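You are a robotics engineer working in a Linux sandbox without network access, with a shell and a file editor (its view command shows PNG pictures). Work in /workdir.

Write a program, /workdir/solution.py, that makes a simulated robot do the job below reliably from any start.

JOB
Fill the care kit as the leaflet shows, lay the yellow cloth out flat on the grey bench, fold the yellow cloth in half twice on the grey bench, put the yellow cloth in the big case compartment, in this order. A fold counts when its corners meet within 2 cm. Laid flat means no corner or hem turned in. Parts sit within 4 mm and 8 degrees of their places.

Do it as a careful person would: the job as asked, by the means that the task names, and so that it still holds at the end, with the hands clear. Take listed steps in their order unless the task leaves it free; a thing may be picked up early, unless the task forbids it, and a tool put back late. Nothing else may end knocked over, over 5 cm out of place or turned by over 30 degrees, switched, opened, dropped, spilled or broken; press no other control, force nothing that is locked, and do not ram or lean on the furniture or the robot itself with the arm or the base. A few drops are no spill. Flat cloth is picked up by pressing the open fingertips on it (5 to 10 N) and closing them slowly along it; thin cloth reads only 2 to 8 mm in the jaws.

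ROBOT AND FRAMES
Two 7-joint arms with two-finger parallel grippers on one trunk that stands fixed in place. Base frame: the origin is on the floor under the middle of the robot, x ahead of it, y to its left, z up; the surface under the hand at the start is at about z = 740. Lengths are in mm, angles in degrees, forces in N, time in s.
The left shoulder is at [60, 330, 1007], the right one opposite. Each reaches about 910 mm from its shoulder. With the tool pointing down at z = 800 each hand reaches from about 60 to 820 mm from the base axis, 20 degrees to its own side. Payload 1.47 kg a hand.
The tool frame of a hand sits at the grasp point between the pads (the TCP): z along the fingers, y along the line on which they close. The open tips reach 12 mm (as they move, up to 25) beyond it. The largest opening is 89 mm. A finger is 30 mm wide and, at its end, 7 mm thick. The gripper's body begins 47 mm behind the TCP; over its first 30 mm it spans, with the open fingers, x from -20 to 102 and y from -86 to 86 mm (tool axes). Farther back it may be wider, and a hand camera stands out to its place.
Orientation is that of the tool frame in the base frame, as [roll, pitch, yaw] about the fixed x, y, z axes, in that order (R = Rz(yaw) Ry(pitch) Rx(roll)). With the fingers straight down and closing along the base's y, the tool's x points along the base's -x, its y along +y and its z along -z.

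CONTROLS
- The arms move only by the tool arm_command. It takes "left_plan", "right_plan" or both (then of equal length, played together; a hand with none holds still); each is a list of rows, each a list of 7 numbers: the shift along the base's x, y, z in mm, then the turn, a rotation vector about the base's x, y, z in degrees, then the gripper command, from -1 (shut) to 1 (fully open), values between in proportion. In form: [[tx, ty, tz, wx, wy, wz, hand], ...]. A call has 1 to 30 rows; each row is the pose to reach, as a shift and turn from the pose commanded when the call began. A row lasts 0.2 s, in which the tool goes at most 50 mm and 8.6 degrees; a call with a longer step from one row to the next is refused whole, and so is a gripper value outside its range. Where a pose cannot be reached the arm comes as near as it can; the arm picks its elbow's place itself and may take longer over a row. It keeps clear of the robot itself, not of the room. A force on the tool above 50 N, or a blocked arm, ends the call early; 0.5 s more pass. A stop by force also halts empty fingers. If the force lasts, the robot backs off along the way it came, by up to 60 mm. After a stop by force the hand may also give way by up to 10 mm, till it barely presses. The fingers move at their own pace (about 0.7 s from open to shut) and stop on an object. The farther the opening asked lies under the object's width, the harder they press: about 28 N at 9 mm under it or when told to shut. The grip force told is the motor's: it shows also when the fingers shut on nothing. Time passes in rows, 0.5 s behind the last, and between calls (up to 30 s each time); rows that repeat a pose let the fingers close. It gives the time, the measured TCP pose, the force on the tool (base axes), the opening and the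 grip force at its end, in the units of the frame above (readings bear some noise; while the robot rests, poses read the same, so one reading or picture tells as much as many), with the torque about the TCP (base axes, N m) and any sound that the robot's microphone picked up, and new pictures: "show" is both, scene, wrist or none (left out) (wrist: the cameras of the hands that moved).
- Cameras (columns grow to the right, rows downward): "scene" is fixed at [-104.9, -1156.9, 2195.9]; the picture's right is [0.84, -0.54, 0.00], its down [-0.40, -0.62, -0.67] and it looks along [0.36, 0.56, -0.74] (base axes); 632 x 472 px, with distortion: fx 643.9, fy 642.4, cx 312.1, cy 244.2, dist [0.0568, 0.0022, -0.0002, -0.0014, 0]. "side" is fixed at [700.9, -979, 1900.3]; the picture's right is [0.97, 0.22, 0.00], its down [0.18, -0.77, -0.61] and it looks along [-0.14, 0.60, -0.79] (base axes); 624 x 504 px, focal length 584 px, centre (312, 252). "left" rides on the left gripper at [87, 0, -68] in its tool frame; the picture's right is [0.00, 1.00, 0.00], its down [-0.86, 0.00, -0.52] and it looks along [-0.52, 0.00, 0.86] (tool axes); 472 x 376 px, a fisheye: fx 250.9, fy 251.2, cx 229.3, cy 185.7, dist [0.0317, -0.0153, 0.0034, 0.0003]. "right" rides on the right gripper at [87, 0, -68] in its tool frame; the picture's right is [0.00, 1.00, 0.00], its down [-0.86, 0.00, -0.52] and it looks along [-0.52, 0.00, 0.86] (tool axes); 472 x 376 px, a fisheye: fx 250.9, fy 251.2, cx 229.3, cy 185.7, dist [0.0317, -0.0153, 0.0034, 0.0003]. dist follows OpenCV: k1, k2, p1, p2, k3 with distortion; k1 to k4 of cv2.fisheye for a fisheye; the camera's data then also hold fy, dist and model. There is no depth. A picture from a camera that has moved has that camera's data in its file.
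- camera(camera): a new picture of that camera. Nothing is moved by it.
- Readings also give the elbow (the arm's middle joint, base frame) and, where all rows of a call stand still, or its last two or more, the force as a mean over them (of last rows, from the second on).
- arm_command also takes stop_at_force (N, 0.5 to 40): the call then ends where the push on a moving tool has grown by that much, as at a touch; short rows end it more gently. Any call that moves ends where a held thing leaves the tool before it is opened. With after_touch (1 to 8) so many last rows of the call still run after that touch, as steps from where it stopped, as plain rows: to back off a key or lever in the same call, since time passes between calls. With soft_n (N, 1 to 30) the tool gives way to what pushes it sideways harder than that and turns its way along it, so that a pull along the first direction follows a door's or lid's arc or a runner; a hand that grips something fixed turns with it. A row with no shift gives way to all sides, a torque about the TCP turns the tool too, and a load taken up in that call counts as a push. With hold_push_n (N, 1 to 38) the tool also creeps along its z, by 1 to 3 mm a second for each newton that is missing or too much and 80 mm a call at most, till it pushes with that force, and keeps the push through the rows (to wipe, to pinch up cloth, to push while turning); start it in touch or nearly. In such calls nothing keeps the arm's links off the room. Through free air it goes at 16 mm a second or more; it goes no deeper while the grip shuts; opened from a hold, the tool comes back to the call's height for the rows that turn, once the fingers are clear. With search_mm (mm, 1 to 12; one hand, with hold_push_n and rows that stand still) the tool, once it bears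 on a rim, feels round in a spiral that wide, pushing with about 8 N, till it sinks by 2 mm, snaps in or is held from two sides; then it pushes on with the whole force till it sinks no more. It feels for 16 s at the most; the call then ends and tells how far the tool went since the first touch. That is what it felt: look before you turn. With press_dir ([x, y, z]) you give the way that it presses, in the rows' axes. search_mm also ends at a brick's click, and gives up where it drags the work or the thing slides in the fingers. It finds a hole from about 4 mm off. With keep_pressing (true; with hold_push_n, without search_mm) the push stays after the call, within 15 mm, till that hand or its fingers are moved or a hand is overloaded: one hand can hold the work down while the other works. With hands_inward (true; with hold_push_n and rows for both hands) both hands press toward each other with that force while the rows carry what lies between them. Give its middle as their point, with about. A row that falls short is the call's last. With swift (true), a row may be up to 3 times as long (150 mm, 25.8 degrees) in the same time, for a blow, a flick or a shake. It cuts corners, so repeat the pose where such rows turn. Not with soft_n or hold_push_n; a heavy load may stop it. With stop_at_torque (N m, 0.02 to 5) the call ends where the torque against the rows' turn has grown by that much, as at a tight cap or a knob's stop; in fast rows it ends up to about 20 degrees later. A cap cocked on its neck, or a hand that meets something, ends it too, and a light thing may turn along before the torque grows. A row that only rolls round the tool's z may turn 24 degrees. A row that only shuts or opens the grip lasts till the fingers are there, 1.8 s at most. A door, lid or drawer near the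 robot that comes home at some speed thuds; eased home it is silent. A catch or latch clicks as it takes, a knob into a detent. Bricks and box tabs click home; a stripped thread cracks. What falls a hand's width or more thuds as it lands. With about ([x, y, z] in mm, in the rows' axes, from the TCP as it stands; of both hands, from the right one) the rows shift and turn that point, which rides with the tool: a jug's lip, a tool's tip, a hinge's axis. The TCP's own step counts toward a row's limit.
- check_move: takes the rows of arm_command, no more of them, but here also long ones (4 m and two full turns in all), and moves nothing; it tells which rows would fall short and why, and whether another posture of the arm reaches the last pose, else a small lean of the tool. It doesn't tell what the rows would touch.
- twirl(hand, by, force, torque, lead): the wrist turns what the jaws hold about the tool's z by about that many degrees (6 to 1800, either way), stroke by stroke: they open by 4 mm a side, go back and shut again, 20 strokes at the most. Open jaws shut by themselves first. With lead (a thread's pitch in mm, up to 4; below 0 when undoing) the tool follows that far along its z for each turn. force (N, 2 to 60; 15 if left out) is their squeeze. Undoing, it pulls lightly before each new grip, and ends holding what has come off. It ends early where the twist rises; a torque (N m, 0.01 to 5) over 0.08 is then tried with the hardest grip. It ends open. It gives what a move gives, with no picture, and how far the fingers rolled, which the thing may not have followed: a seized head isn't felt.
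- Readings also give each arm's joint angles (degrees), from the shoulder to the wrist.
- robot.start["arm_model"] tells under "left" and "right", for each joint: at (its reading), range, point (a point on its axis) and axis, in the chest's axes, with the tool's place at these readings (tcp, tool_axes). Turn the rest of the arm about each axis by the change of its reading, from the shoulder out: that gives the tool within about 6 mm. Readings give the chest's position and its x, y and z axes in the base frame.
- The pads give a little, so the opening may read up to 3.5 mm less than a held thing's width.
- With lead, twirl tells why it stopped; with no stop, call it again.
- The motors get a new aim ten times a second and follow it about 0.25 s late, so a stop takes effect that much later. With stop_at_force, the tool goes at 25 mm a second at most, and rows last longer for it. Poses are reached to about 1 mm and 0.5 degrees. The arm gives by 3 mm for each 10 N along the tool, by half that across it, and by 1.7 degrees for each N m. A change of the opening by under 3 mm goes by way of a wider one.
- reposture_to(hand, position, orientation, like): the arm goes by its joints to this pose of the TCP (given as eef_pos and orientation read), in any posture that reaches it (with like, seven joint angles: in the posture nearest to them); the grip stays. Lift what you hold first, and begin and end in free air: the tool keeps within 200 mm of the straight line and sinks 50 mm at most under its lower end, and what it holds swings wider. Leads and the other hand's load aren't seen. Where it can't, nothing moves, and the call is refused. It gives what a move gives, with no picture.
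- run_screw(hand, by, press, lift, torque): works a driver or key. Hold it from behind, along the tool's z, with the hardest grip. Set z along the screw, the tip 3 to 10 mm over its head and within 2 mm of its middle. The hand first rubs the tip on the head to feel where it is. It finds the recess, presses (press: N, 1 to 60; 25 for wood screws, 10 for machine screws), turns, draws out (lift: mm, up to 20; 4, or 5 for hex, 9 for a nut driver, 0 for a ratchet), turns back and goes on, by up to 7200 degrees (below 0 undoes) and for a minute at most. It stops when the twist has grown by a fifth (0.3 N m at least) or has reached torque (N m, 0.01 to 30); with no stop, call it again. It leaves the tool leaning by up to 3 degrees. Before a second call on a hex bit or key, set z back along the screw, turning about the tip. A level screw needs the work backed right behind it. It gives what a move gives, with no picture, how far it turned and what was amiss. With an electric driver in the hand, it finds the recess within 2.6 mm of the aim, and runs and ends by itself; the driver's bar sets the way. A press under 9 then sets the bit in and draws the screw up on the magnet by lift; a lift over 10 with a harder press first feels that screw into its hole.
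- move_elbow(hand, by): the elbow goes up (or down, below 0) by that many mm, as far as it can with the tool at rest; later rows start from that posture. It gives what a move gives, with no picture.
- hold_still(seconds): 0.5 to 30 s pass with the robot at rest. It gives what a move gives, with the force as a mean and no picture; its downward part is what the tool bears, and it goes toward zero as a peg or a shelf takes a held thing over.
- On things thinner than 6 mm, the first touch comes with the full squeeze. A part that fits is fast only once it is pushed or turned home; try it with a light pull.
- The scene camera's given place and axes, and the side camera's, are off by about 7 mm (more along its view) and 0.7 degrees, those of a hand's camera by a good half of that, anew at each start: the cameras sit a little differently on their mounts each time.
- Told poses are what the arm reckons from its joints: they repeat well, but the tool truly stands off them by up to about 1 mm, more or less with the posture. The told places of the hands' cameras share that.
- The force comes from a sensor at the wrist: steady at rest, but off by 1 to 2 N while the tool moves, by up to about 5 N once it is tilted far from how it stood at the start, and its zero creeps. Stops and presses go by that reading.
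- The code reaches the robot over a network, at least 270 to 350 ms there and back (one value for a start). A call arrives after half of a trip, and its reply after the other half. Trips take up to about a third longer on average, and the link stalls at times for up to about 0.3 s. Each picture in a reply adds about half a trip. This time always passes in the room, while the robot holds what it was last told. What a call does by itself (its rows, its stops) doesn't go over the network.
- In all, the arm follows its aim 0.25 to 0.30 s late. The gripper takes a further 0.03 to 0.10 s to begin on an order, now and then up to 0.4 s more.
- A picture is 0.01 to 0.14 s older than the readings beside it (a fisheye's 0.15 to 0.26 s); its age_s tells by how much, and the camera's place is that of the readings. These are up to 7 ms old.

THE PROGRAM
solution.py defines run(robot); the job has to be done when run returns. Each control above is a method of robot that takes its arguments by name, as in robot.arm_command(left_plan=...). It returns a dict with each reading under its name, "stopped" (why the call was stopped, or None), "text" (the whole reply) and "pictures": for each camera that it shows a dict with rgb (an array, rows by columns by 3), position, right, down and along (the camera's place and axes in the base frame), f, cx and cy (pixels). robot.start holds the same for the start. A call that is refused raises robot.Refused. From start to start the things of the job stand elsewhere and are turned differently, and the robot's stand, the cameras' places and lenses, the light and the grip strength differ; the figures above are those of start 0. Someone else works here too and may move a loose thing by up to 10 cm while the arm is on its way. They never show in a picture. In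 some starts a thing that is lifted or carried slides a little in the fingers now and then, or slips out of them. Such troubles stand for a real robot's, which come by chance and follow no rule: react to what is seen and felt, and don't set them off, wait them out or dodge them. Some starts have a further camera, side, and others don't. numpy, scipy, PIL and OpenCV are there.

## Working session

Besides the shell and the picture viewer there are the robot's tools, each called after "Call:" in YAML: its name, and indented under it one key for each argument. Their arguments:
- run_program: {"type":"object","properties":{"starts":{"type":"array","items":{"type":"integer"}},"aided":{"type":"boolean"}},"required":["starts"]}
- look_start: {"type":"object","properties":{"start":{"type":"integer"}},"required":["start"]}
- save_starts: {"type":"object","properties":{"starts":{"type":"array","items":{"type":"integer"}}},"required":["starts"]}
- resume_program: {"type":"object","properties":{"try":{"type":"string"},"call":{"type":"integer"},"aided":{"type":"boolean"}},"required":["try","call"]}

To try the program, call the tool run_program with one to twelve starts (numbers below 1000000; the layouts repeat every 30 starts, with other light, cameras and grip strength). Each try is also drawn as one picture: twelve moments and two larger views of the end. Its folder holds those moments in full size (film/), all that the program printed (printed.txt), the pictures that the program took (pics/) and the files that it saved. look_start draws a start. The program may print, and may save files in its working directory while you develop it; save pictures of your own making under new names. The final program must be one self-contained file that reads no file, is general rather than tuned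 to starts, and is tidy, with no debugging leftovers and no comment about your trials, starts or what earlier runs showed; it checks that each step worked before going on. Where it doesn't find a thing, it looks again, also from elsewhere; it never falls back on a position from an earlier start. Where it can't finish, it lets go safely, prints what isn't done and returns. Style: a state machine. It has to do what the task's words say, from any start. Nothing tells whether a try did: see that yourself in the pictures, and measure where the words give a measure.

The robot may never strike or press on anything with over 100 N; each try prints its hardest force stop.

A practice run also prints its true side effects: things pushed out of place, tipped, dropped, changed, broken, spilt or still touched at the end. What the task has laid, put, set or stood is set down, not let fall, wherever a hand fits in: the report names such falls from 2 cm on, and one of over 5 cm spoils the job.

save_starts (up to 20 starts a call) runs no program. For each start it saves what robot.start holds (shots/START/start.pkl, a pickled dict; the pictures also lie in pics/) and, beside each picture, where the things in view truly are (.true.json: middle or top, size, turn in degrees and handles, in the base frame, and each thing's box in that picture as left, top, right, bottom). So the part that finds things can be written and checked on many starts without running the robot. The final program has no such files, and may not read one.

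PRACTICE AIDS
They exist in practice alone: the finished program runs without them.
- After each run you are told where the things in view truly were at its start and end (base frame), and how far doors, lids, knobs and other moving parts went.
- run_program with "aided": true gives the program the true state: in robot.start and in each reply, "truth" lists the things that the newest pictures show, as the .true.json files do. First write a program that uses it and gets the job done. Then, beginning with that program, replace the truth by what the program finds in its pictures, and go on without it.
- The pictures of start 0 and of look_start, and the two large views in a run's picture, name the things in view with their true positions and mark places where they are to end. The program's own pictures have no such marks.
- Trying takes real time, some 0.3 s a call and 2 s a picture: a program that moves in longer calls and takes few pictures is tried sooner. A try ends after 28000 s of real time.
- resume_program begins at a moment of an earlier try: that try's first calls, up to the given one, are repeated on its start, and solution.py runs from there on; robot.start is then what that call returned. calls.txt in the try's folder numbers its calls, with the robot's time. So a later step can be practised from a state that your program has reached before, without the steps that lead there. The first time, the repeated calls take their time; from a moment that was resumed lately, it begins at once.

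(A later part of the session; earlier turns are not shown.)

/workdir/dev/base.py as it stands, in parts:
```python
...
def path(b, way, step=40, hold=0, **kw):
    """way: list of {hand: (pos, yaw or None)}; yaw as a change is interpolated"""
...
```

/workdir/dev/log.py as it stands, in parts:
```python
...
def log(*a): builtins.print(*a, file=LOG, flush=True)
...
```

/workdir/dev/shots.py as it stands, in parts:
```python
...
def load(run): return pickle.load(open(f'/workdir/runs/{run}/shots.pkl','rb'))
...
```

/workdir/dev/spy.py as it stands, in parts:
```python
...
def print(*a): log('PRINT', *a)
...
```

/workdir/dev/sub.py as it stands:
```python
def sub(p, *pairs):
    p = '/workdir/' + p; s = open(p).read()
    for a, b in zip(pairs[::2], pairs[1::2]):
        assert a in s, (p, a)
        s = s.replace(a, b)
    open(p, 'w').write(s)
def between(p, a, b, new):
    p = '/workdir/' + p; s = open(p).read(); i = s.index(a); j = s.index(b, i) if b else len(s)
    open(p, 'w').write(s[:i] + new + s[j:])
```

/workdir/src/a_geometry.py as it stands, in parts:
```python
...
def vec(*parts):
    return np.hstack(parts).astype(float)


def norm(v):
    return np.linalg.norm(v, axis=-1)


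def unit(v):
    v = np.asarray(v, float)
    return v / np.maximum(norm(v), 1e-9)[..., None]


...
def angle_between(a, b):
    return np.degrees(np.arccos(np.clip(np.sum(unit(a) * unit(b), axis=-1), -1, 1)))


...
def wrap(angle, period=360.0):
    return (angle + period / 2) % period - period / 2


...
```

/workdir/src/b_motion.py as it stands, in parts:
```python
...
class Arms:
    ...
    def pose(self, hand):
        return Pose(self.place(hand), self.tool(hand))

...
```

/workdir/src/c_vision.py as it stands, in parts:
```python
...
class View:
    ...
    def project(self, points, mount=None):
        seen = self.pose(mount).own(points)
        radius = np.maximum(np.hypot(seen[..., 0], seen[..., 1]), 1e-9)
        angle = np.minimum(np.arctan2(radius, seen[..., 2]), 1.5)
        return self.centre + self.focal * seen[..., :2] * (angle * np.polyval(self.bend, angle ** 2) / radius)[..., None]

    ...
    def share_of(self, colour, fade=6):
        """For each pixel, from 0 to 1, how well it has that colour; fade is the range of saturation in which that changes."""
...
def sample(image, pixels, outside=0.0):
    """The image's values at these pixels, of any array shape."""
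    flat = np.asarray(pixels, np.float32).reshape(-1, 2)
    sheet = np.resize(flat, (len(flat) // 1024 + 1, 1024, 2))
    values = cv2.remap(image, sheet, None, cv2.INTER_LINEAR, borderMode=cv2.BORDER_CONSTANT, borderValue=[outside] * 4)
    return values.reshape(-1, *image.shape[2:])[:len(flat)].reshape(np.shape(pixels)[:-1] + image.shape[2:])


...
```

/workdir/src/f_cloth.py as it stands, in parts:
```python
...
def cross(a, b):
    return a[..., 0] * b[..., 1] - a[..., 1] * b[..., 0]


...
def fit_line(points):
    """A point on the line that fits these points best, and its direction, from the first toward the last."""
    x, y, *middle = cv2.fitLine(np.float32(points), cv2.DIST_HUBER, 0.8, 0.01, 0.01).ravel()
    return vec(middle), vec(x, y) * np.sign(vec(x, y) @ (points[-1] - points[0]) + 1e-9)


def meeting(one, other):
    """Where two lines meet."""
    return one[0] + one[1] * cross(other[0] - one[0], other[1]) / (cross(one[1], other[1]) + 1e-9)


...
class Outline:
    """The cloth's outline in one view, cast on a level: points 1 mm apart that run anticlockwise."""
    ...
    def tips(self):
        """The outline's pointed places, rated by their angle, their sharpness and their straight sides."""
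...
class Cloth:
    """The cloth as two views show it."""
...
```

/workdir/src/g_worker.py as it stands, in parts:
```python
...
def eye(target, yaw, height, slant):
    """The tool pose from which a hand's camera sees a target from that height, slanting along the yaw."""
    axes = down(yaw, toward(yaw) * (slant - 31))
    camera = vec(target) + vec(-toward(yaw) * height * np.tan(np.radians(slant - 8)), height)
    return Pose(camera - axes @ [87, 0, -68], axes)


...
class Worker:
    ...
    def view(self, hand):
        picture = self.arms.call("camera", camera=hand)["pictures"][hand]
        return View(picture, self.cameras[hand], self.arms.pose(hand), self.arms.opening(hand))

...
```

View /workdir/v/a.png

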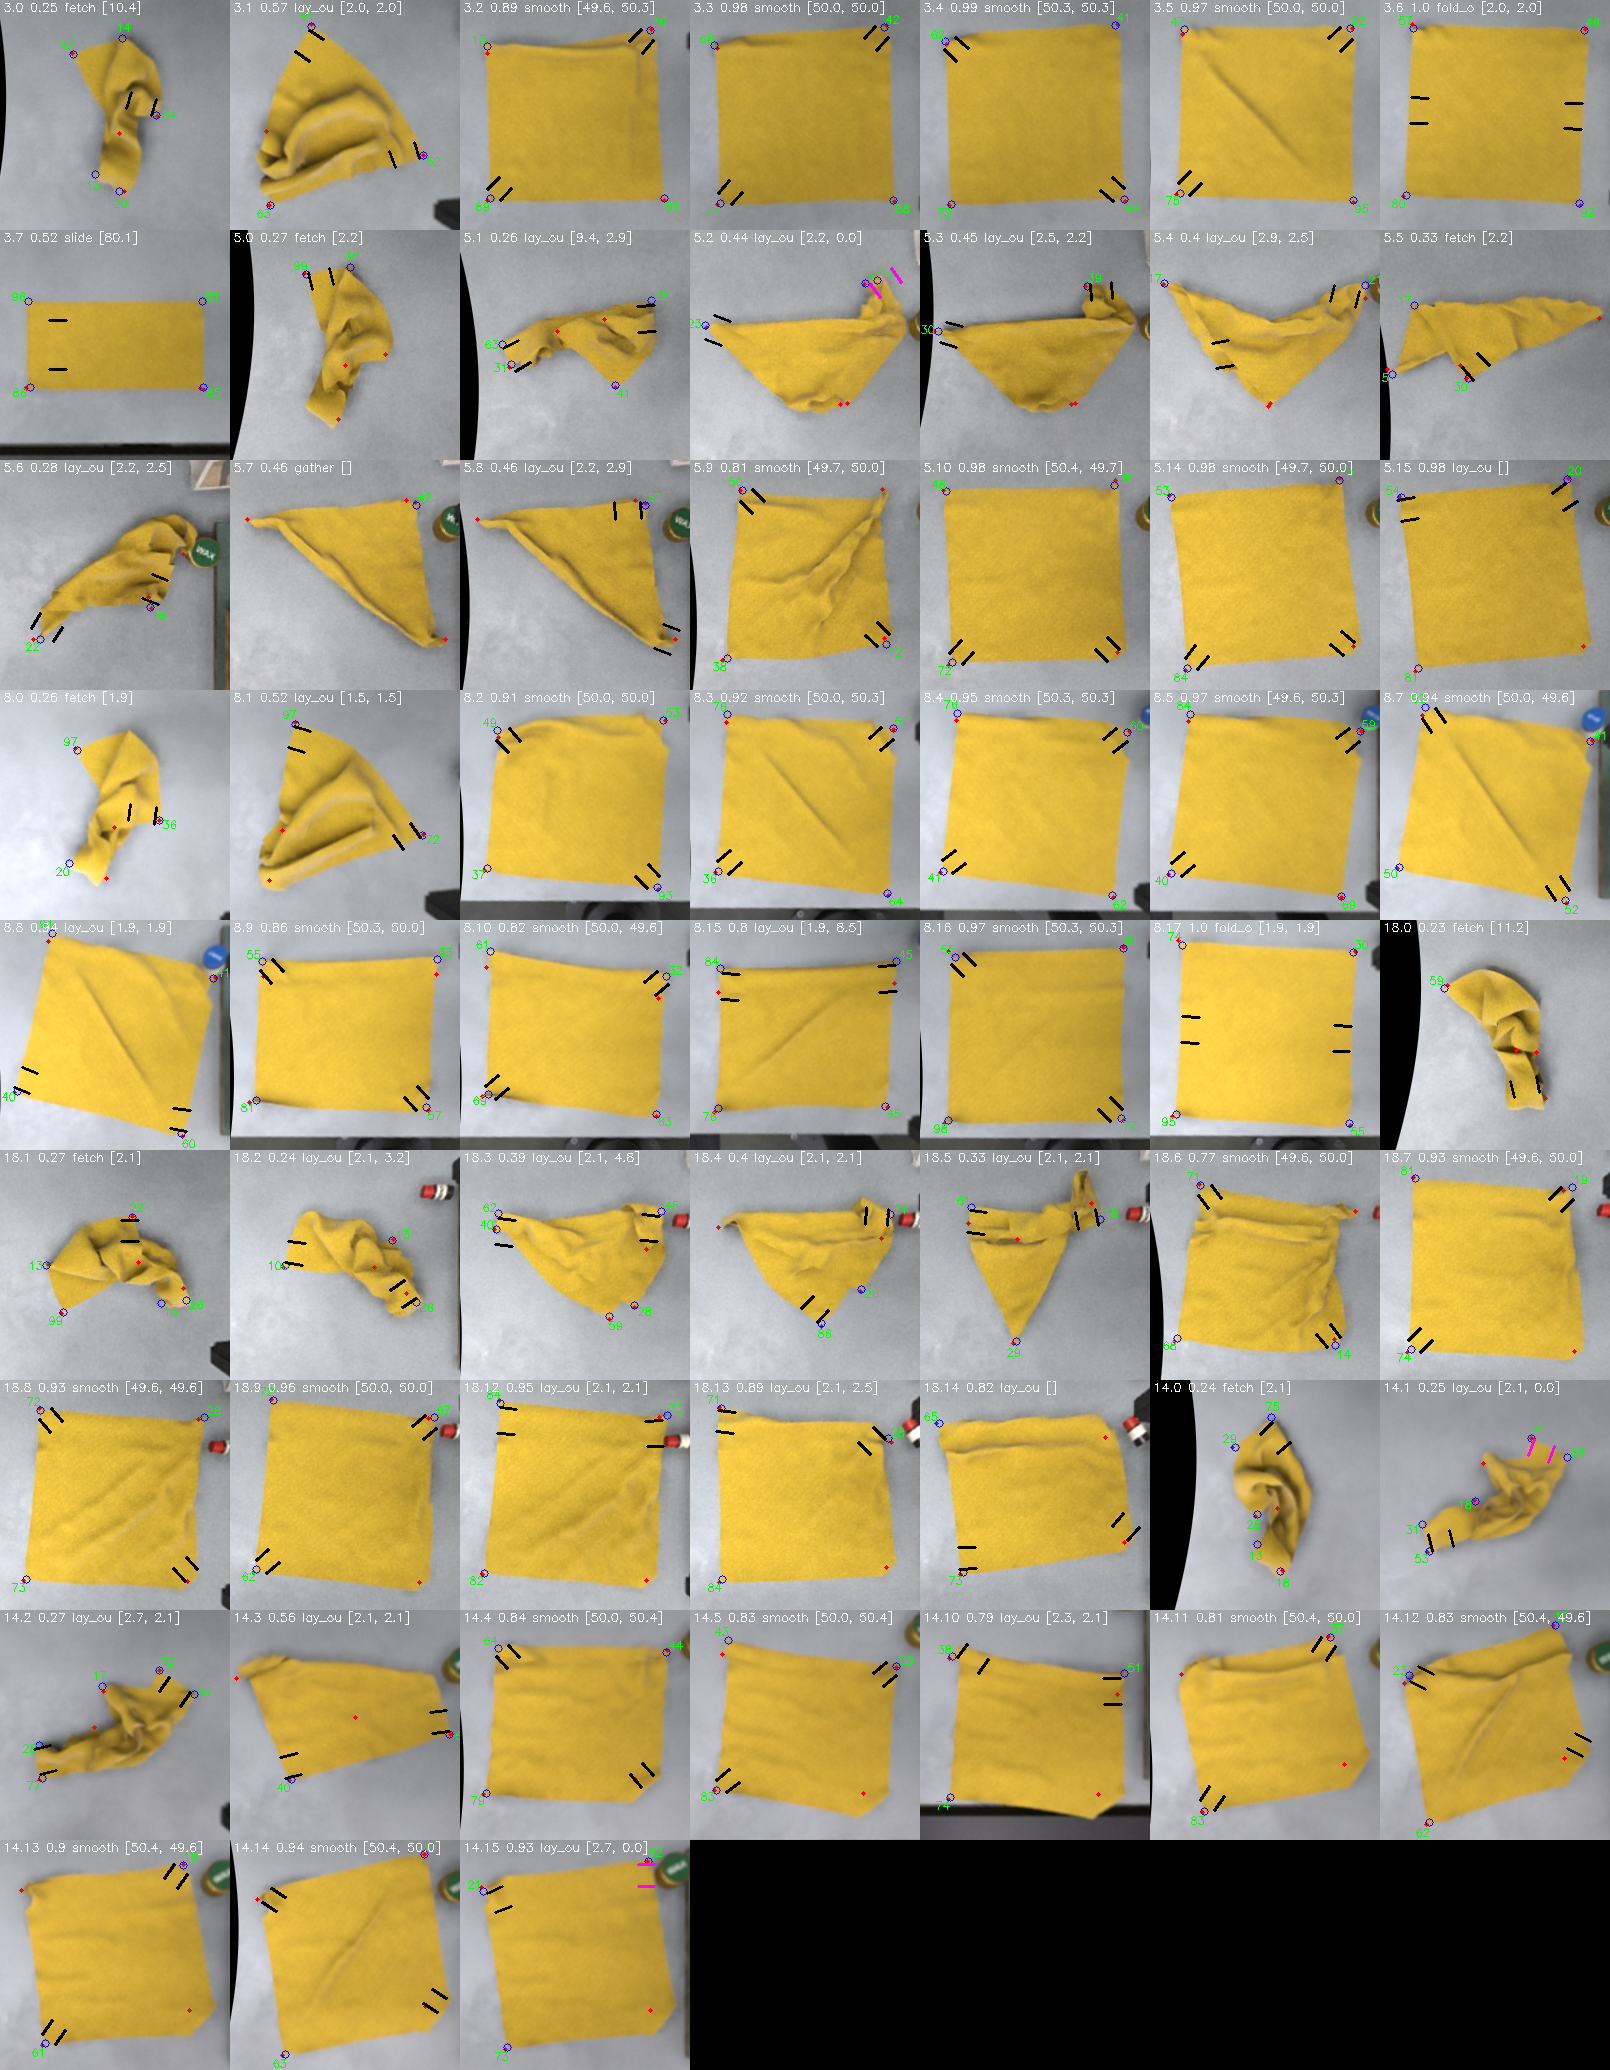

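```bash
cd /workdir; grep -E "STATE|  #" runs/045_start3/log.txt | awk '/STATE/{s=$2; printf "%s@%s ", s, t} /\[[0-9.]+ r/{match($0,/\[[0-9.]+ r/); t=substr($0,RSTART+1,RLENGTH-3)}' | sed 's/choose_step@[0-9.]* //g; s/choose_corners@[0-9.]* //g' | cut -c1-700; echo; sed -n '/STATE smooth/,/STATE lay_out/p' runs/045_start3/log.txt | sed -n '1,16p' | cut -c1-190;  sed -n '/STATE fold_once/,/STATE lay_out/p' runs/045_start3/log.txt | head -48 | cut -c1-200; grep -E "PAIR|see_cloth" runs/045_start2/log.txt | sed -n '5,9p' | cut -c1-260
```

```text
get_ready@ find_case@14.6 find_parts@28.5 choose_move@47.7 measure_bench@47.7 choose_zone@71.9 find_cloth@71.9 fetch_corner@81.2 judge_cloth@102.0 lay_out@109.0 judge_cloth@147.1 smooth_cloth@156.1 judge_cloth@173.6 smooth_cloth@183.4 judge_cloth@197.2 smooth_cloth@207.2 judge_cloth@220.4 smooth_cloth@229.9 judge_cloth@244.7 fold_once@254.9 fold_x@268.0 judge_cloth@281.0 slide_strip@289.8 fold_x@289.8 judge_cloth@304.4 lay_out@310.5 recover@316.0 find_cloth@317.2 lay_out@333.9 recover@338.9 find_cloth@340.0 lay_out@355.5 recover@361.1 find_cloth@362.3 fetch_corner@378.2 recover@410.6 find_cloth@412.1 lay_out@427.9 recover@460.2 find_cloth@461.5 fetch_corner@478.1 recover@506.1 find_cloth@507

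STATE smooth_cloth
  #62 [164.0 r10] arm_com   L [300.7, 297.8, 846.3] y-43 j7 136 w23.6 F[-0.1, 0.3, 0.0] R [561.6, 45.9, 846.9] y138 j7 83 w23.6 F[0.1, 0.4, 0.1] 
  #63 [166.0 r4] arm_com   L [299.3, 297.1, 790.6] y-42 j7 136 w23.6 F[0.1, 0.4, -0.2] R [561.6, 46.2, 789.1] y137 j7 84 w23.6 F[0.2, 0.3, 0.1] 
  #64 [168.3 r10] arm_com   L [299.5, 299.3, 767.0] y-42 j7 136 w23.6 F[0.1, 0.3, -0.3] R [563.0, 46.3, 769.5] y138 j7 83 w23.6 F[0.2, 0.0, 0.1] 
  #65 [171.0 r16] arm_com   L [277.9, 305.2, 764.3] y-42 j7 134 w49.6 F[1.0, -0.3, 3.5] R [575.5, 34.1, 764.3] y138 j7 82 w50.3 F[0.4, 0.6, 1.7] 
  #66 [173.6 r7] arm_com   L [276.1, 305.7, 802.1] y-42 j7 134 w49.6 F[0.1, 0.3, -0.2] R [574.8, 33.9, 803.4] y138 j7 81 w50.3 F[0.3, 0.1, 0.2] 
STATE judge_cloth
  #67 [177.2 r6] arm_com   R [400.8, -209.3, 999.2] y138 j7 60 w50.3 F[0.3, 0.4, 0.1] 
  #68 [180.8 r4] arm_com   L [333.3, 138.1, 1086.2] y-90 j7 120 w88.4 F[0.1, 0.2, -0.3] 
  #69 [None r2] camera left shot22 
  #70 [183.4 r3] arm_com   L [483.0, 138.5, 1086.4] y-90 j7 121 w88.4 F[0.3, 0.6, -0.3] 
  #71 [None r4] camera left shot23 
   > see_cloth f0 cover 0.96 whole True len [308, 309, 310, 300] rag 11.8 clip 10.4 quad [[270, 315], [280, 6], [589, 14], [569, 323]] tips (278,6,743):0.88 (272,315,742):0.77 (554,325,750):
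        TRUE 0.98 z760 [[276, 5, 743], [271, 320, 743], [548, 320, 741], [589, 19, 741]] GAPS  cpu0.1
STATE choose_step
STATE smooth_cloth
STATE fold_once
  #102 [259.5 r6] arm_com   L [444.7, 298.1, 844.7] y-92 j7 93 w39.6 F[0.3, 0.1, 0.1] R [436.4, 24.2, 844.8] y88 j7 140 w40.0 F[0.5, 0.3, 1.0] 
  #103 [None r3] camera left shot30 
  #104 [261.3 r2] arm_com   L [445.0, 299.4, 788.9] y-92 j7 92 w39.6 F[0.1, 0.8, 0.2] R [436.2, 23.8, 789.5] y88 j7 141 w40.0 F[0.6, 0.7, 0.4] 
  #105 [262.8 r4] arm_com   L [444.8, 298.2, 767.2] y-92 j7 92 w39.6 F[0.1, 0.4, 0.0] R [435.2, 23.5, 766.3] y88 j7 141 w40.0 F[0.3, -0.5, 0.0] 
  #106 [266.7 r20] arm_com   L [446.6, 298.7, 766.0] y-92 j7 92 w2.0 F[0.5, 0.3, 5.0] R [436.6, 24.6, 766.3] y88 j7 142 w2.0 F[-0.3, -0.1, 5.0] 
  #107 [268.0 r7] arm_com   L [444.7, 299.3, 785.4] y-92 j7 92 w2.0 F[-0.2, 0.3, -0.4] R [435.2, 23.9, 785.1] y88 j7 142 w2.0 F[0.3, 0.0, 0.3] 
   > pinch [('left', [445.0, 299.0], 2.0), ('right', [436.0, 24.0], 2.0)] cpu0.1
STATE fold_x
  #108 [270.1 r14] arm_com   L [444.2, 299.0, 922.2] y-92 j7 94 w2.0 F[0.3, 0.0, -0.2] R [435.0, 23.2, 921.5] y88 j7 138 w2.0 F[0.2, 0.2, 0.0] 
  #109 [273.4 r22] arm_com   L [248.7, 307.7, 921.9] y-90 j7 98 w2.0 F[0.2, 0.0, -0.1] R [248.8, 32.5, 922.1] y90 j7 148 w2.0 F[0.4, 0.1, 0.0] 
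  #110 [277.7 r33] arm_com   L [436.0, 307.6, 767.6] y-90 j7 91 w2.0 F[-0.1, -0.1, 0.1] R [435.6, 32.1, 768.4] y90 j7 125 w2.0 F[0.2, 0.1, 0.8] 
  #111 [279.3 r11] arm_com   L [435.7, 307.6, 768.1] y-90 j7 91 w16.0 F[-0.9, 0.0, 1.7] R [435.2, 32.2, 768.8] y90 j7 125 w16.0 F[0.0, 0.0, 1.6] 
  #112 [281.0 r11] arm_com   L [451.6, 307.6, 805.1] y-90 j7 91 w16.0 F[-0.3, 0.0, 0.0] R [452.1, 31.9, 805.1] y90 j7 125 w16.0 F[0.2, 0.0, 0.3] 
STATE judge_cloth
  #113 [283.6 r4] arm_com   R [399.5, -209.9, 999.9] y90 j7 104 w16.0 F[0.8, 0.0, 0.4] 
  #114 [286.9 r5] arm_com   L [450.5, 143.6, 1086.8] y-90 j7 121 w88.7 F[0.1, 0.2, -0.4] 
  #115 [None r2] camera left shot31 
  #116 [289.8 r3] arm_com   L [299.7, 144.6, 1085.8] y-90 j7 128 w88.7 F[0.3, 0.2, -0.2] 
  #117 [None r3] camera left shot32 
   > see_cloth f1 cover 0.49 whole True len [310, 154, 312, 154] rag 2.9 clip 3.1 quad [[284, 324], [285, 14], [439, 15], [438, 327]] tips (439,326,744):0.96 (439,15,744):0.91 (286,323,744):0.86 (286,
        TRUE 0.52 z748 [[282, 14, 741], [285, 329, 747], [284, 329, 746], [284, 18, 741]] GAPS 03:4 12:1 cpu0.1
STATE choose_step
STATE slide_strip
STATE fold_x
  #118 [293.5 r4] arm_com   L [361.8, 274.2, 836.8] y-90 j7 104 w80.1 F[-0.1, 0.2, -0.1] 
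  #119 [None r2] camera left shot33 
  #120 [295.3 r2] arm_com   L [361.2, 273.4, 781.9] y-90 j7 103 w80.1 F[0.2, 0.0, -0.1] 
  #121 [296.8 r3] arm_com   L [361.4, 273.4, 760.0] y-90 j7 102 w80.1 F[0.1, 0.4, -0.1] 
  #122 [302.7 r37] arm_com   L [350.3, 573.9, 757.0] y-90 j7 41 w80.4 F[-0.2, -1.3, 5.1] 
  #123 [304.4 r11] arm_com   L [350.2, 573.6, 800.8] y-90 j7 49 w80.1 F[0.2, 0.4, -0.2] 
STATE judge_cloth
  #124 [307.7 r6] arm_com   L [299.5, 443.4, 1086.3] y-90 j7 78 w88.7 F[-0.1, 0.2, -0.5] 
  #125 [None r3] camera left shot34 
  #126 [310.5 r4] arm_com   L [450.8, 443.2, 1086.4] y-90 j7 82 w88.7 F[0.0, 0.2, -0.2] 
  #127 [None r2] camera left shot35 
   > see_cloth f1 cover 0.46 whole True len [152, 286, 153, 297] rag 4.8 clip 2.1 quad [[275, 314], [427, 314], [427, 601], [274, 611]] tips (426,315,744):0.90 (273,314,744):0.85 (427,608,744):0.51 (2
        TRUE 0.48 z744 [[271, 314, 741], [274, 623, 725], [274, 623, 723], [272, 318, 741]] GAPS 03:4 12:2 cpu0.1
STATE choose_step
STATE choose_corners
   PAIR [([427.0, 608.0, 744.0], 0.51, -92), ([426.0, 315.0, 744.0], 0.9, 88)] behind [[-92, 88, -104, -80, 76, 100], []]
   PAIR [([426.0, 315.0, 744.0], 0.9, -178), ([273.0, 314.0, 744.0], 0.85, 0)] behind [[-178, 170, -166], [0, 180, -12, 12, 168, -168]]
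   PAIR [([427.0, 608.0, 744.0], 0.51, -92), ([273.0, 314.0, 744.0], 0.85, 0)] behind OK
   PAIR [([271.0, 612.0, 744.0], 0.43, -6), ([426.0, 315.0, 744.0], 0.9, 88)] behind [[-6, 174, -18, 6, 162, -174], []]
STATE lay_out
   PAIR [([777.0, 362.0, 742.0], 0.91, -148), ([560.0, 184.0, 759.0], 0.24, 95)] beyond [[-148, 32, -160, -136, 44], []]
   > see_cloth f0 cover 0.57 whole True len [245, 319, 242, 198] rag 28.9 clip 30.5 quad [[461, 165], [571, -55], [832, 127], [632, 264]] tips (816,134,742):0.90 (568,-42,742):0.30 (491,174,742):0.22
   PAIR [([816.0, 134.0, 742.0], 0.9, -129), ([568.0, -42.0, 742.0], 0.3, 40)] behind [[], [-140, -152, -128]]
   PAIR [([491.0, 174.0, 742.0], 0.22, 44), ([816.0, 134.0, 742.0], 0.9, 137)] behind [[44, -136, 32, 56, -148, -124], []]
   PAIR [([491.0, 174.0, 742.0], 0.22, -66), ([568.0, -42.0, 742.0], 0.3, 116)] beyond OK
```

```bash
cd /workdir; export OMP_NUM_THREADS=1; cat > dev/t9.py <<'EOF'
exec(open('/workdir/dev/steps.py').read().split("if __name__")[0])
def feats(o, v):
    s=o; back, ahead = (np.roll(s.points, -15 * way, 0) - np.roll(s.points, -3 * way, 0) for way in (-1, 1))
    angles = np.degrees(np.arctan2(cross(ahead, back), np.sum(ahead * back, -1))) % 360
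    angles += 4 * norm(np.roll(s.points, 3, 0) - np.roll(s.points, -3, 0)); out=[]
    light=cv2.GaussianBlur(v.rgb[...,:2].mean(-1),(0,0),0.7); mask=cv2.erode(np.uint8(v.share_of('yellow',25)>0.5),np.ones((5,5)))
    flat=np.percentile(light[mask>0],70)
    for k in np.flatnonzero((angles == ndimage.minimum_filter1d(angles, 25, mode="wrap")) & (angles < 175)):
        steps = [(k + way * np.arange(4, 70)) % len(s.points) for way in (-1, 1)]
        lines = [fit_line(s.points[side[:17]]) for side in steps]
        place, angle = meeting(*lines), angle_between(lines[0][1], lines[1][1])
        blunt = norm(s.points - place).min() * np.tan(np.radians(angle / 2))
        if blunt < 14 and angle > 25:
            runs = [np.argmax(vec(abs(cross(s.points[side] - point, direction)) > 1.2 + np.arange(66) / 20, 1)) for side, (point, direction) in zip(steps, lines)]
            a,b=lines[0][1],lines[1][1]; sh=[]
            for R in (24,40):
                g=np.mgrid[0:R:2,0:R:2].reshape(2,-1).T; P=place+g[:,:1]*a+g[:,1:]*b; px=v.project(np.insert(P,2,742,axis=1))
                L=sample(light,px)[sample(np.float32(mask),px)>0.99]/flat
                sh+= [L.std() if len(L)>5 else .2, L.mean() if len(L)>5 else .7]
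            out.append((place,unit(a+b),[angle,blunt,min(runs),max(runs),*sh]))
    return out
D=[]
for run in runs('044')+runs('045'):
  for r in steps(run):
    if r['truth']['lies_open']>0.74: continue
    O=[Outline(v,742,lambda p: p[1]>-150) for v in r['views']]
    if not all(o.area for o in O): continue
    F=[feats(o,v) for o,v in zip(O,r['views'])]; base=O[1].eye[:2]-O[0].eye[:2]; C=np.array(r['truth']['own_corners'],float); hit=set()
    for p,d,f in F[0]:
        for q,e,g in F[1]:
            sft=p-q; par=sft@unit(base)
            if abs(cross(unit(base),sft))<7 and -7<par<45 and d@e>0.8:
                share=max(par,0)/(norm(base)+par); P=vec(p,742)+share*(O[0].eye-vec(p,742)); dist=norm(C[:,:2]-P[:2]); hit.add(np.argmin(dist) if dist.min()<14 else -1)
                D.append([dist.min(),np.argmin(dist),par,abs(cross(unit(base),sft)),*np.mean([f,g],0),abs(f[0]-g[0]),r['n'],int(run[:3])*100+int(run[9:])]); break
    if r['n']==0: print(run,sorted(int(h) for h in hit),end='; ')
np.save('/tmp/tips.npy',D)
EOF
python3 dev/t9.py; cat > dev/t10.py <<'EOF'
import numpy as np
from scipy import optimize
np.set_printoptions(precision=2,suppress=True,linewidth=160)
D=np.load('/tmp/tips.npy'); dist,k,par,cr,ang,blunt,rmin,rmax,s1,m1,s2,m2,da,n,run=D.T; y=(dist<14)*1.
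print('\n',len(y),y.sum())
def auc(s): return np.mean(s[y>0][:,None]>s[y==0])
old=np.maximum(np.exp(-.5*((ang-88)/15)**2),.35*(ang<90))/(1+(blunt/5)**4)*np.interp(rmin,[15,55],[.6,1])*np.interp(rmax,[15,55],[.6,1])*np.interp(par*2.5,[6,14,40],[1,.6,.25]); print('old',auc(old))
X=dict(over=np.maximum(ang-90,0)/20,under=np.maximum(80-ang,0)/20,blunt=blunt/3,rmin=rmin/30,rmax=rmax/30,par=np.clip(par,-1,8)/3,cr=cr/2,s1=np.log(s1),s2=np.log(s2),m1=abs(m1-1)*10,m2=abs(m2-1)*10,da=da/10)
def fit(names):
    A=np.c_[np.ones(len(y)),np.array([X[n] for n in names]).T]
    f=lambda w: np.sum(np.logaddexp(0,A@w)-y*(A@w))+.3*w[1:]@w[1:]
    r=optimize.minimize(f,np.zeros(A.shape[1])); print(dict(zip(['1']+names,r.x.round(2).tolist())),round(r.fun),round(auc(A@r.x),3)); return 1/(1+np.exp(-A@r.x))
p=fit(list(X)); fit(['over','under','blunt','rmin','par','s1']); fit(['over','blunt','rmin','par']); p2=fit(['over','blunt','rmax','par','s1'])
m=(n==0)&(run>4500)&((p>.2)|(y>0))
for r in np.unique(run[m]): print(int(r),[(int(k[i]) if y[i] else 'x',round(float(old[i]),2),round(float(p[i]),2)) for i in np.flatnonzero(m&(run==r))])
EOF
python3 dev/t10.py
```

```text
044_start0 [-1, 0, 2, 3]; 044_start10 [-1, 0, 2]; 044_start13 [-1, 0, 2]; 044_start14 [-1, 0, 2, 3]; 044_start18 [-1, 0, 2]; 044_start2 [-1, 0, 2, 3]; 044_start21 [-1, 0, 2]; 044_start25 [-1, 2, 3]; 044_start3 [-1, 0, 2, 3]; 044_start5 [-1, 0, 2, 3]; 044_start6 [-1, 0, 2, 3]; 044_start8 [-1, 2, 3]; 045_start0 [-1, 0, 2, 3]; 045_start10 [-1, 0, 2]; 045_start13 [-1, 0, 2]; 045_start14 [-1, 0, 2, 3]; 045_start18 [-1, 2]; 045_start2 [-1, 0, 2, 3]; 045_start21 [-1, 0, 2]; 045_start25 [-1, 0, 2, 3]; 045_start3 [-1, 0, 2, 3]; 045_start5 [-1, 0, 2, 3]; 045_start6 [-1, 0, 2, 3]; 045_start8 [-1, 2, 3]; 
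 1005 455.0
old 0.8499260739260739
{'1': -0.02, 'over': -1.74, 'under': 1.07, 'blunt': -1.6, 'rmin': -0.29, 'rmax': -0.09, 'par': -0.68, 'cr': -0.13, 's1': -1.12, 's2': 0.2, 'm1': 0.24, 'm2': -0.27, 'da': -0.21} 383 0.908
{'1': -0.56, 'over': -1.73, 'under': 1.04, 'blunt': -1.67, 'rmin': -0.3, 'par': -0.71, 's1': -1.02} 386 0.906
{'1': 2.85, 'over': -1.87, 'blunt': -1.67, 'rmin': 0.11, 'par': -0.73} 419 0.888
{'1': 0.04, 'over': -1.85, 'blunt': -1.52, 'rmax': -0.31, 'par': -0.68, 's1': -0.93} 397 0.901
4502 [('x', 0.15, 0.32), (0, 0.3, 0.61), (3, 0.48, 0.79), ('x', 0.46, 0.45), (2, 0.95, 0.88)]
4503 [('x', 0.16, 0.36), (0, 0.22, 0.66), (3, 0.4, 0.79), (2, 0.83, 0.95)]
4505 [(0, 0.16, 0.56), (3, 0.06, 0.27), ('x', 0.23, 0.32), (2, 0.99, 0.94)]
4506 [(0, 0.09, 0.73), (3, 0.13, 0.46), (2, 0.99, 0.95)]
4508 [('x', 0.22, 0.22), (3, 0.36, 0.79), (2, 0.98, 0.95)]
4510 [(0, 0.12, 0.61), (2, 0.54, 0.87)]
4513 [('x', 0.14, 0.25), (0, 0.22, 0.48), (2, 0.49, 0.63)]
4514 [(3, 0.3, 0.58), (0, 0.22, 0.57), ('x', 0.78, 0.74), (2, 0.31, 0.94)]
4518 [(2, 0.61, 0.62)]
4521 [('x', 0.27, 0.2), (0, 0.26, 0.56), (2, 0.62, 0.78)]
4525 [(0, 0.24, 0.47), (3, 0.35, 0.84), (2, 0.99, 0.94)]
```

```bash
cd /workdir; export OMP_NUM_THREADS=1; python3 - <<'EOF'
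import sys; sys.path.insert(0,'dev')
from sub import *
between('src/f_cloth.py','@dataclass(eq=False)\nclass Tip','    @property','''@dataclass(eq=False)
class Tip:
    """A pointed place of the cloth's outline: the directions in which the outline runs back and on from it, how far
    it runs straight those ways, how far along the outline it lies, and its score for being like a bare corner."""
    place: np.ndarray
    sides: np.ndarray
    runs: np.ndarray
    along: int
    score: float

    @property
    def merit(self):
        return 1 / (1 + np.exp(-self.score))

''')
between('src/f_cloth.py','        self.eye, self.z, self.area','        yellow = cv2.morph','''        self.view, self.eye, self.z, self.area = view, view.pose().place, z, 0.0
        yellow = cv2.resize(view.share_of("yellow", 25) * view.clear, None, fx=3, fy=3, interpolation=cv2.INTER_CUBIC)
''')
between('src/f_cloth.py','    def tips(self)','class Cloth','''    def shading(self, place, sides):
        """How unevenly the cloth is lit in the angle between two sides, as it is where it is creased."""
        pixels = self.view.project(np.insert(place + np.mgrid[5:26:2, 5:26:2].reshape(2, -1).T @ sides, 2, self.z, axis=1))
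        light = sample(self.view.hsv, pixels)[:, 2]
        return np.clip(light.std() / light.mean(), 0.01, 0.3)

    def tips(self):
        """The outline's pointed places, scored by their angle, their sharpness and their smoothness."""
        back, ahead = (np.roll(self.points, -15 * way, 0) - np.roll(self.points, -3 * way, 0) for way in (-1, 1))
        angles = np.degrees(np.arctan2(cross(ahead, back), np.sum(ahead * back, -1))) % 360
        angles += 4 * norm(np.roll(self.points, 3, 0) - np.roll(self.points, -3, 0))
        found = []
        for k in np.flatnonzero((angles == ndimage.minimum_filter1d(angles, 25, mode="wrap")) & (angles < 175)):
            steps = [(k + way * np.arange(4, 70)) % len(self.points) for way in (-1, 1)]
            lines = [fit_line(self.points[side[:17]]) for side in steps]
            place, sides = meeting(*lines), np.array([direction for _, direction in lines])
            angle = angle_between(*sides)
            blunt = norm(self.points - place).min() * np.tan(np.radians(angle / 2))
            if blunt < 14 and angle > 25 and self.seen[np.hstack(steps)[np.r_[:10, 66:76]]].all():
                runs = [np.argmax(vec(abs(cross(self.points[side] - point, direction)) > 1.2 + np.arange(66) / 20, 1))
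                        for side, (point, direction) in zip(steps, lines)]
                score = np.interp(angle, [60, 80, 90, 170], [0.7, 0, 0, -7]) - 0.55 * blunt - np.log(2.5 * self.shading(place, sides))
                found.append(Tip(place, sides, vec(runs), k, score))
        return found


''')
between('src/f_cloth.py','                if abs(cross(unit(base), shift)) < 5','                    break','''                if abs(cross(unit(base), shift)) < 7 and -7 < parallax < 45 and tip.outward @ twin.outward > 0.8:
                    share = max(parallax, 0) / (norm(base) + parallax)
                    place = vec(tip.place, self.z) + share * (one.eye - vec(tip.place, self.z))
                    score = (tip.score + twin.score) / 2 - 0.24 * np.clip(parallax, -1, 8)
                    yield Tip(place, unit(tip.sides + twin.sides), tip.runs + twin.runs, tip.along, score)
''')
EOF
cat > dev/t11.py <<'EOF'
exec(open('/workdir/dev/steps.py').read().split("if __name__")[0])
T=[];P=[]
for run in runs('044')+runs('045'):
  for r in steps(run):
    if r['truth']['lies_open']>0.74 or (run=='045_start3' and r['n']>6): continue
    O=[Outline(v,742,lambda p: p[1]>-150) for v in r['views']]
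    if not all(o.area for o in O): continue
    c=Cloth(*O); C=np.array(r['truth']['own_corners'],float)
    lab={t:(np.argmin(norm(C[:,:2]-t.place[:2])),norm(C[:,:2]-t.place[:2]).min()) for t in c.tips}
    T+=[(t.merit,lab[t][1]<14) for t in c.tips]
    for a,b in permutations(c.tips,2):
        way=wrap(a.along-b.along,c.girth)
        if way>0 and lab[a][1]<25 and lab[b][1]<25 and min(a.merit,b.merit)>.2: P.append((way,norm((a.place-b.place)[:2]),(lab[a][0]-lab[b][0])%2, a.sides[0]@a.sides[1]>.4, b.sides[0]@b.sides[1]>.4))
T=np.array(T,float);P=np.array(P,float)
print(np.mean(T[T[:,1]>0,0][:,None]>T[T[:,1]==0,0]),[(lo,int(m.sum()),T[m,1].mean().round(2)) for lo in np.arange(0,1,.2).round(1) if (m:=(T[:,0]>=lo)&(T[:,0]<lo+.2)).any()])
for j,bins in ((0,np.arange(0,600,50)),(1,np.arange(0,450,40))):
    print([(int(lo),int(m.sum()),float(P[m,2].mean().round(2))) for lo,hi in zip(bins,bins[1:]) if (m:=(P[:,j]>=lo)&(P[:,j]<hi)&(P[:,1]<(337 if j==0 else 999))).any()])
m=(P[:,3]+P[:,4]==2)&(P[:,1]<337); print('both narrow',m.sum(),P[m,2].mean())
EOF
python3 dev/t11.py
```

```text
0.92643655026668 [(np.float64(0.0), 414, np.float64(0.07)), (np.float64(0.2), 133, np.float64(0.4)), (np.float64(0.4), 97, np.float64(0.7)), (np.float64(0.6), 135, np.float64(0.83)), (np.float64(0.8), 181, np.float64(0.96))]
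[(0, 3, 0.0), (50, 4, 0.0), (100, 16, 0.94), (150, 21, 1.0), (200, 26, 0.96), (250, 114, 0.85), (300, 111, 0.68), (350, 11, 0.0), (400, 3, 0.0), (450, 3, 0.0)]
[(0, 3, 0.0), (40, 5, 0.2), (80, 15, 0.93), (120, 19, 1.0), (160, 27, 0.89), (200, 43, 0.79), (240, 63, 0.57), (280, 130, 0.81), (320, 16, 0.0), (360, 13, 0.0), (400, 13, 0.0)]
both narrow 1 0.0
```

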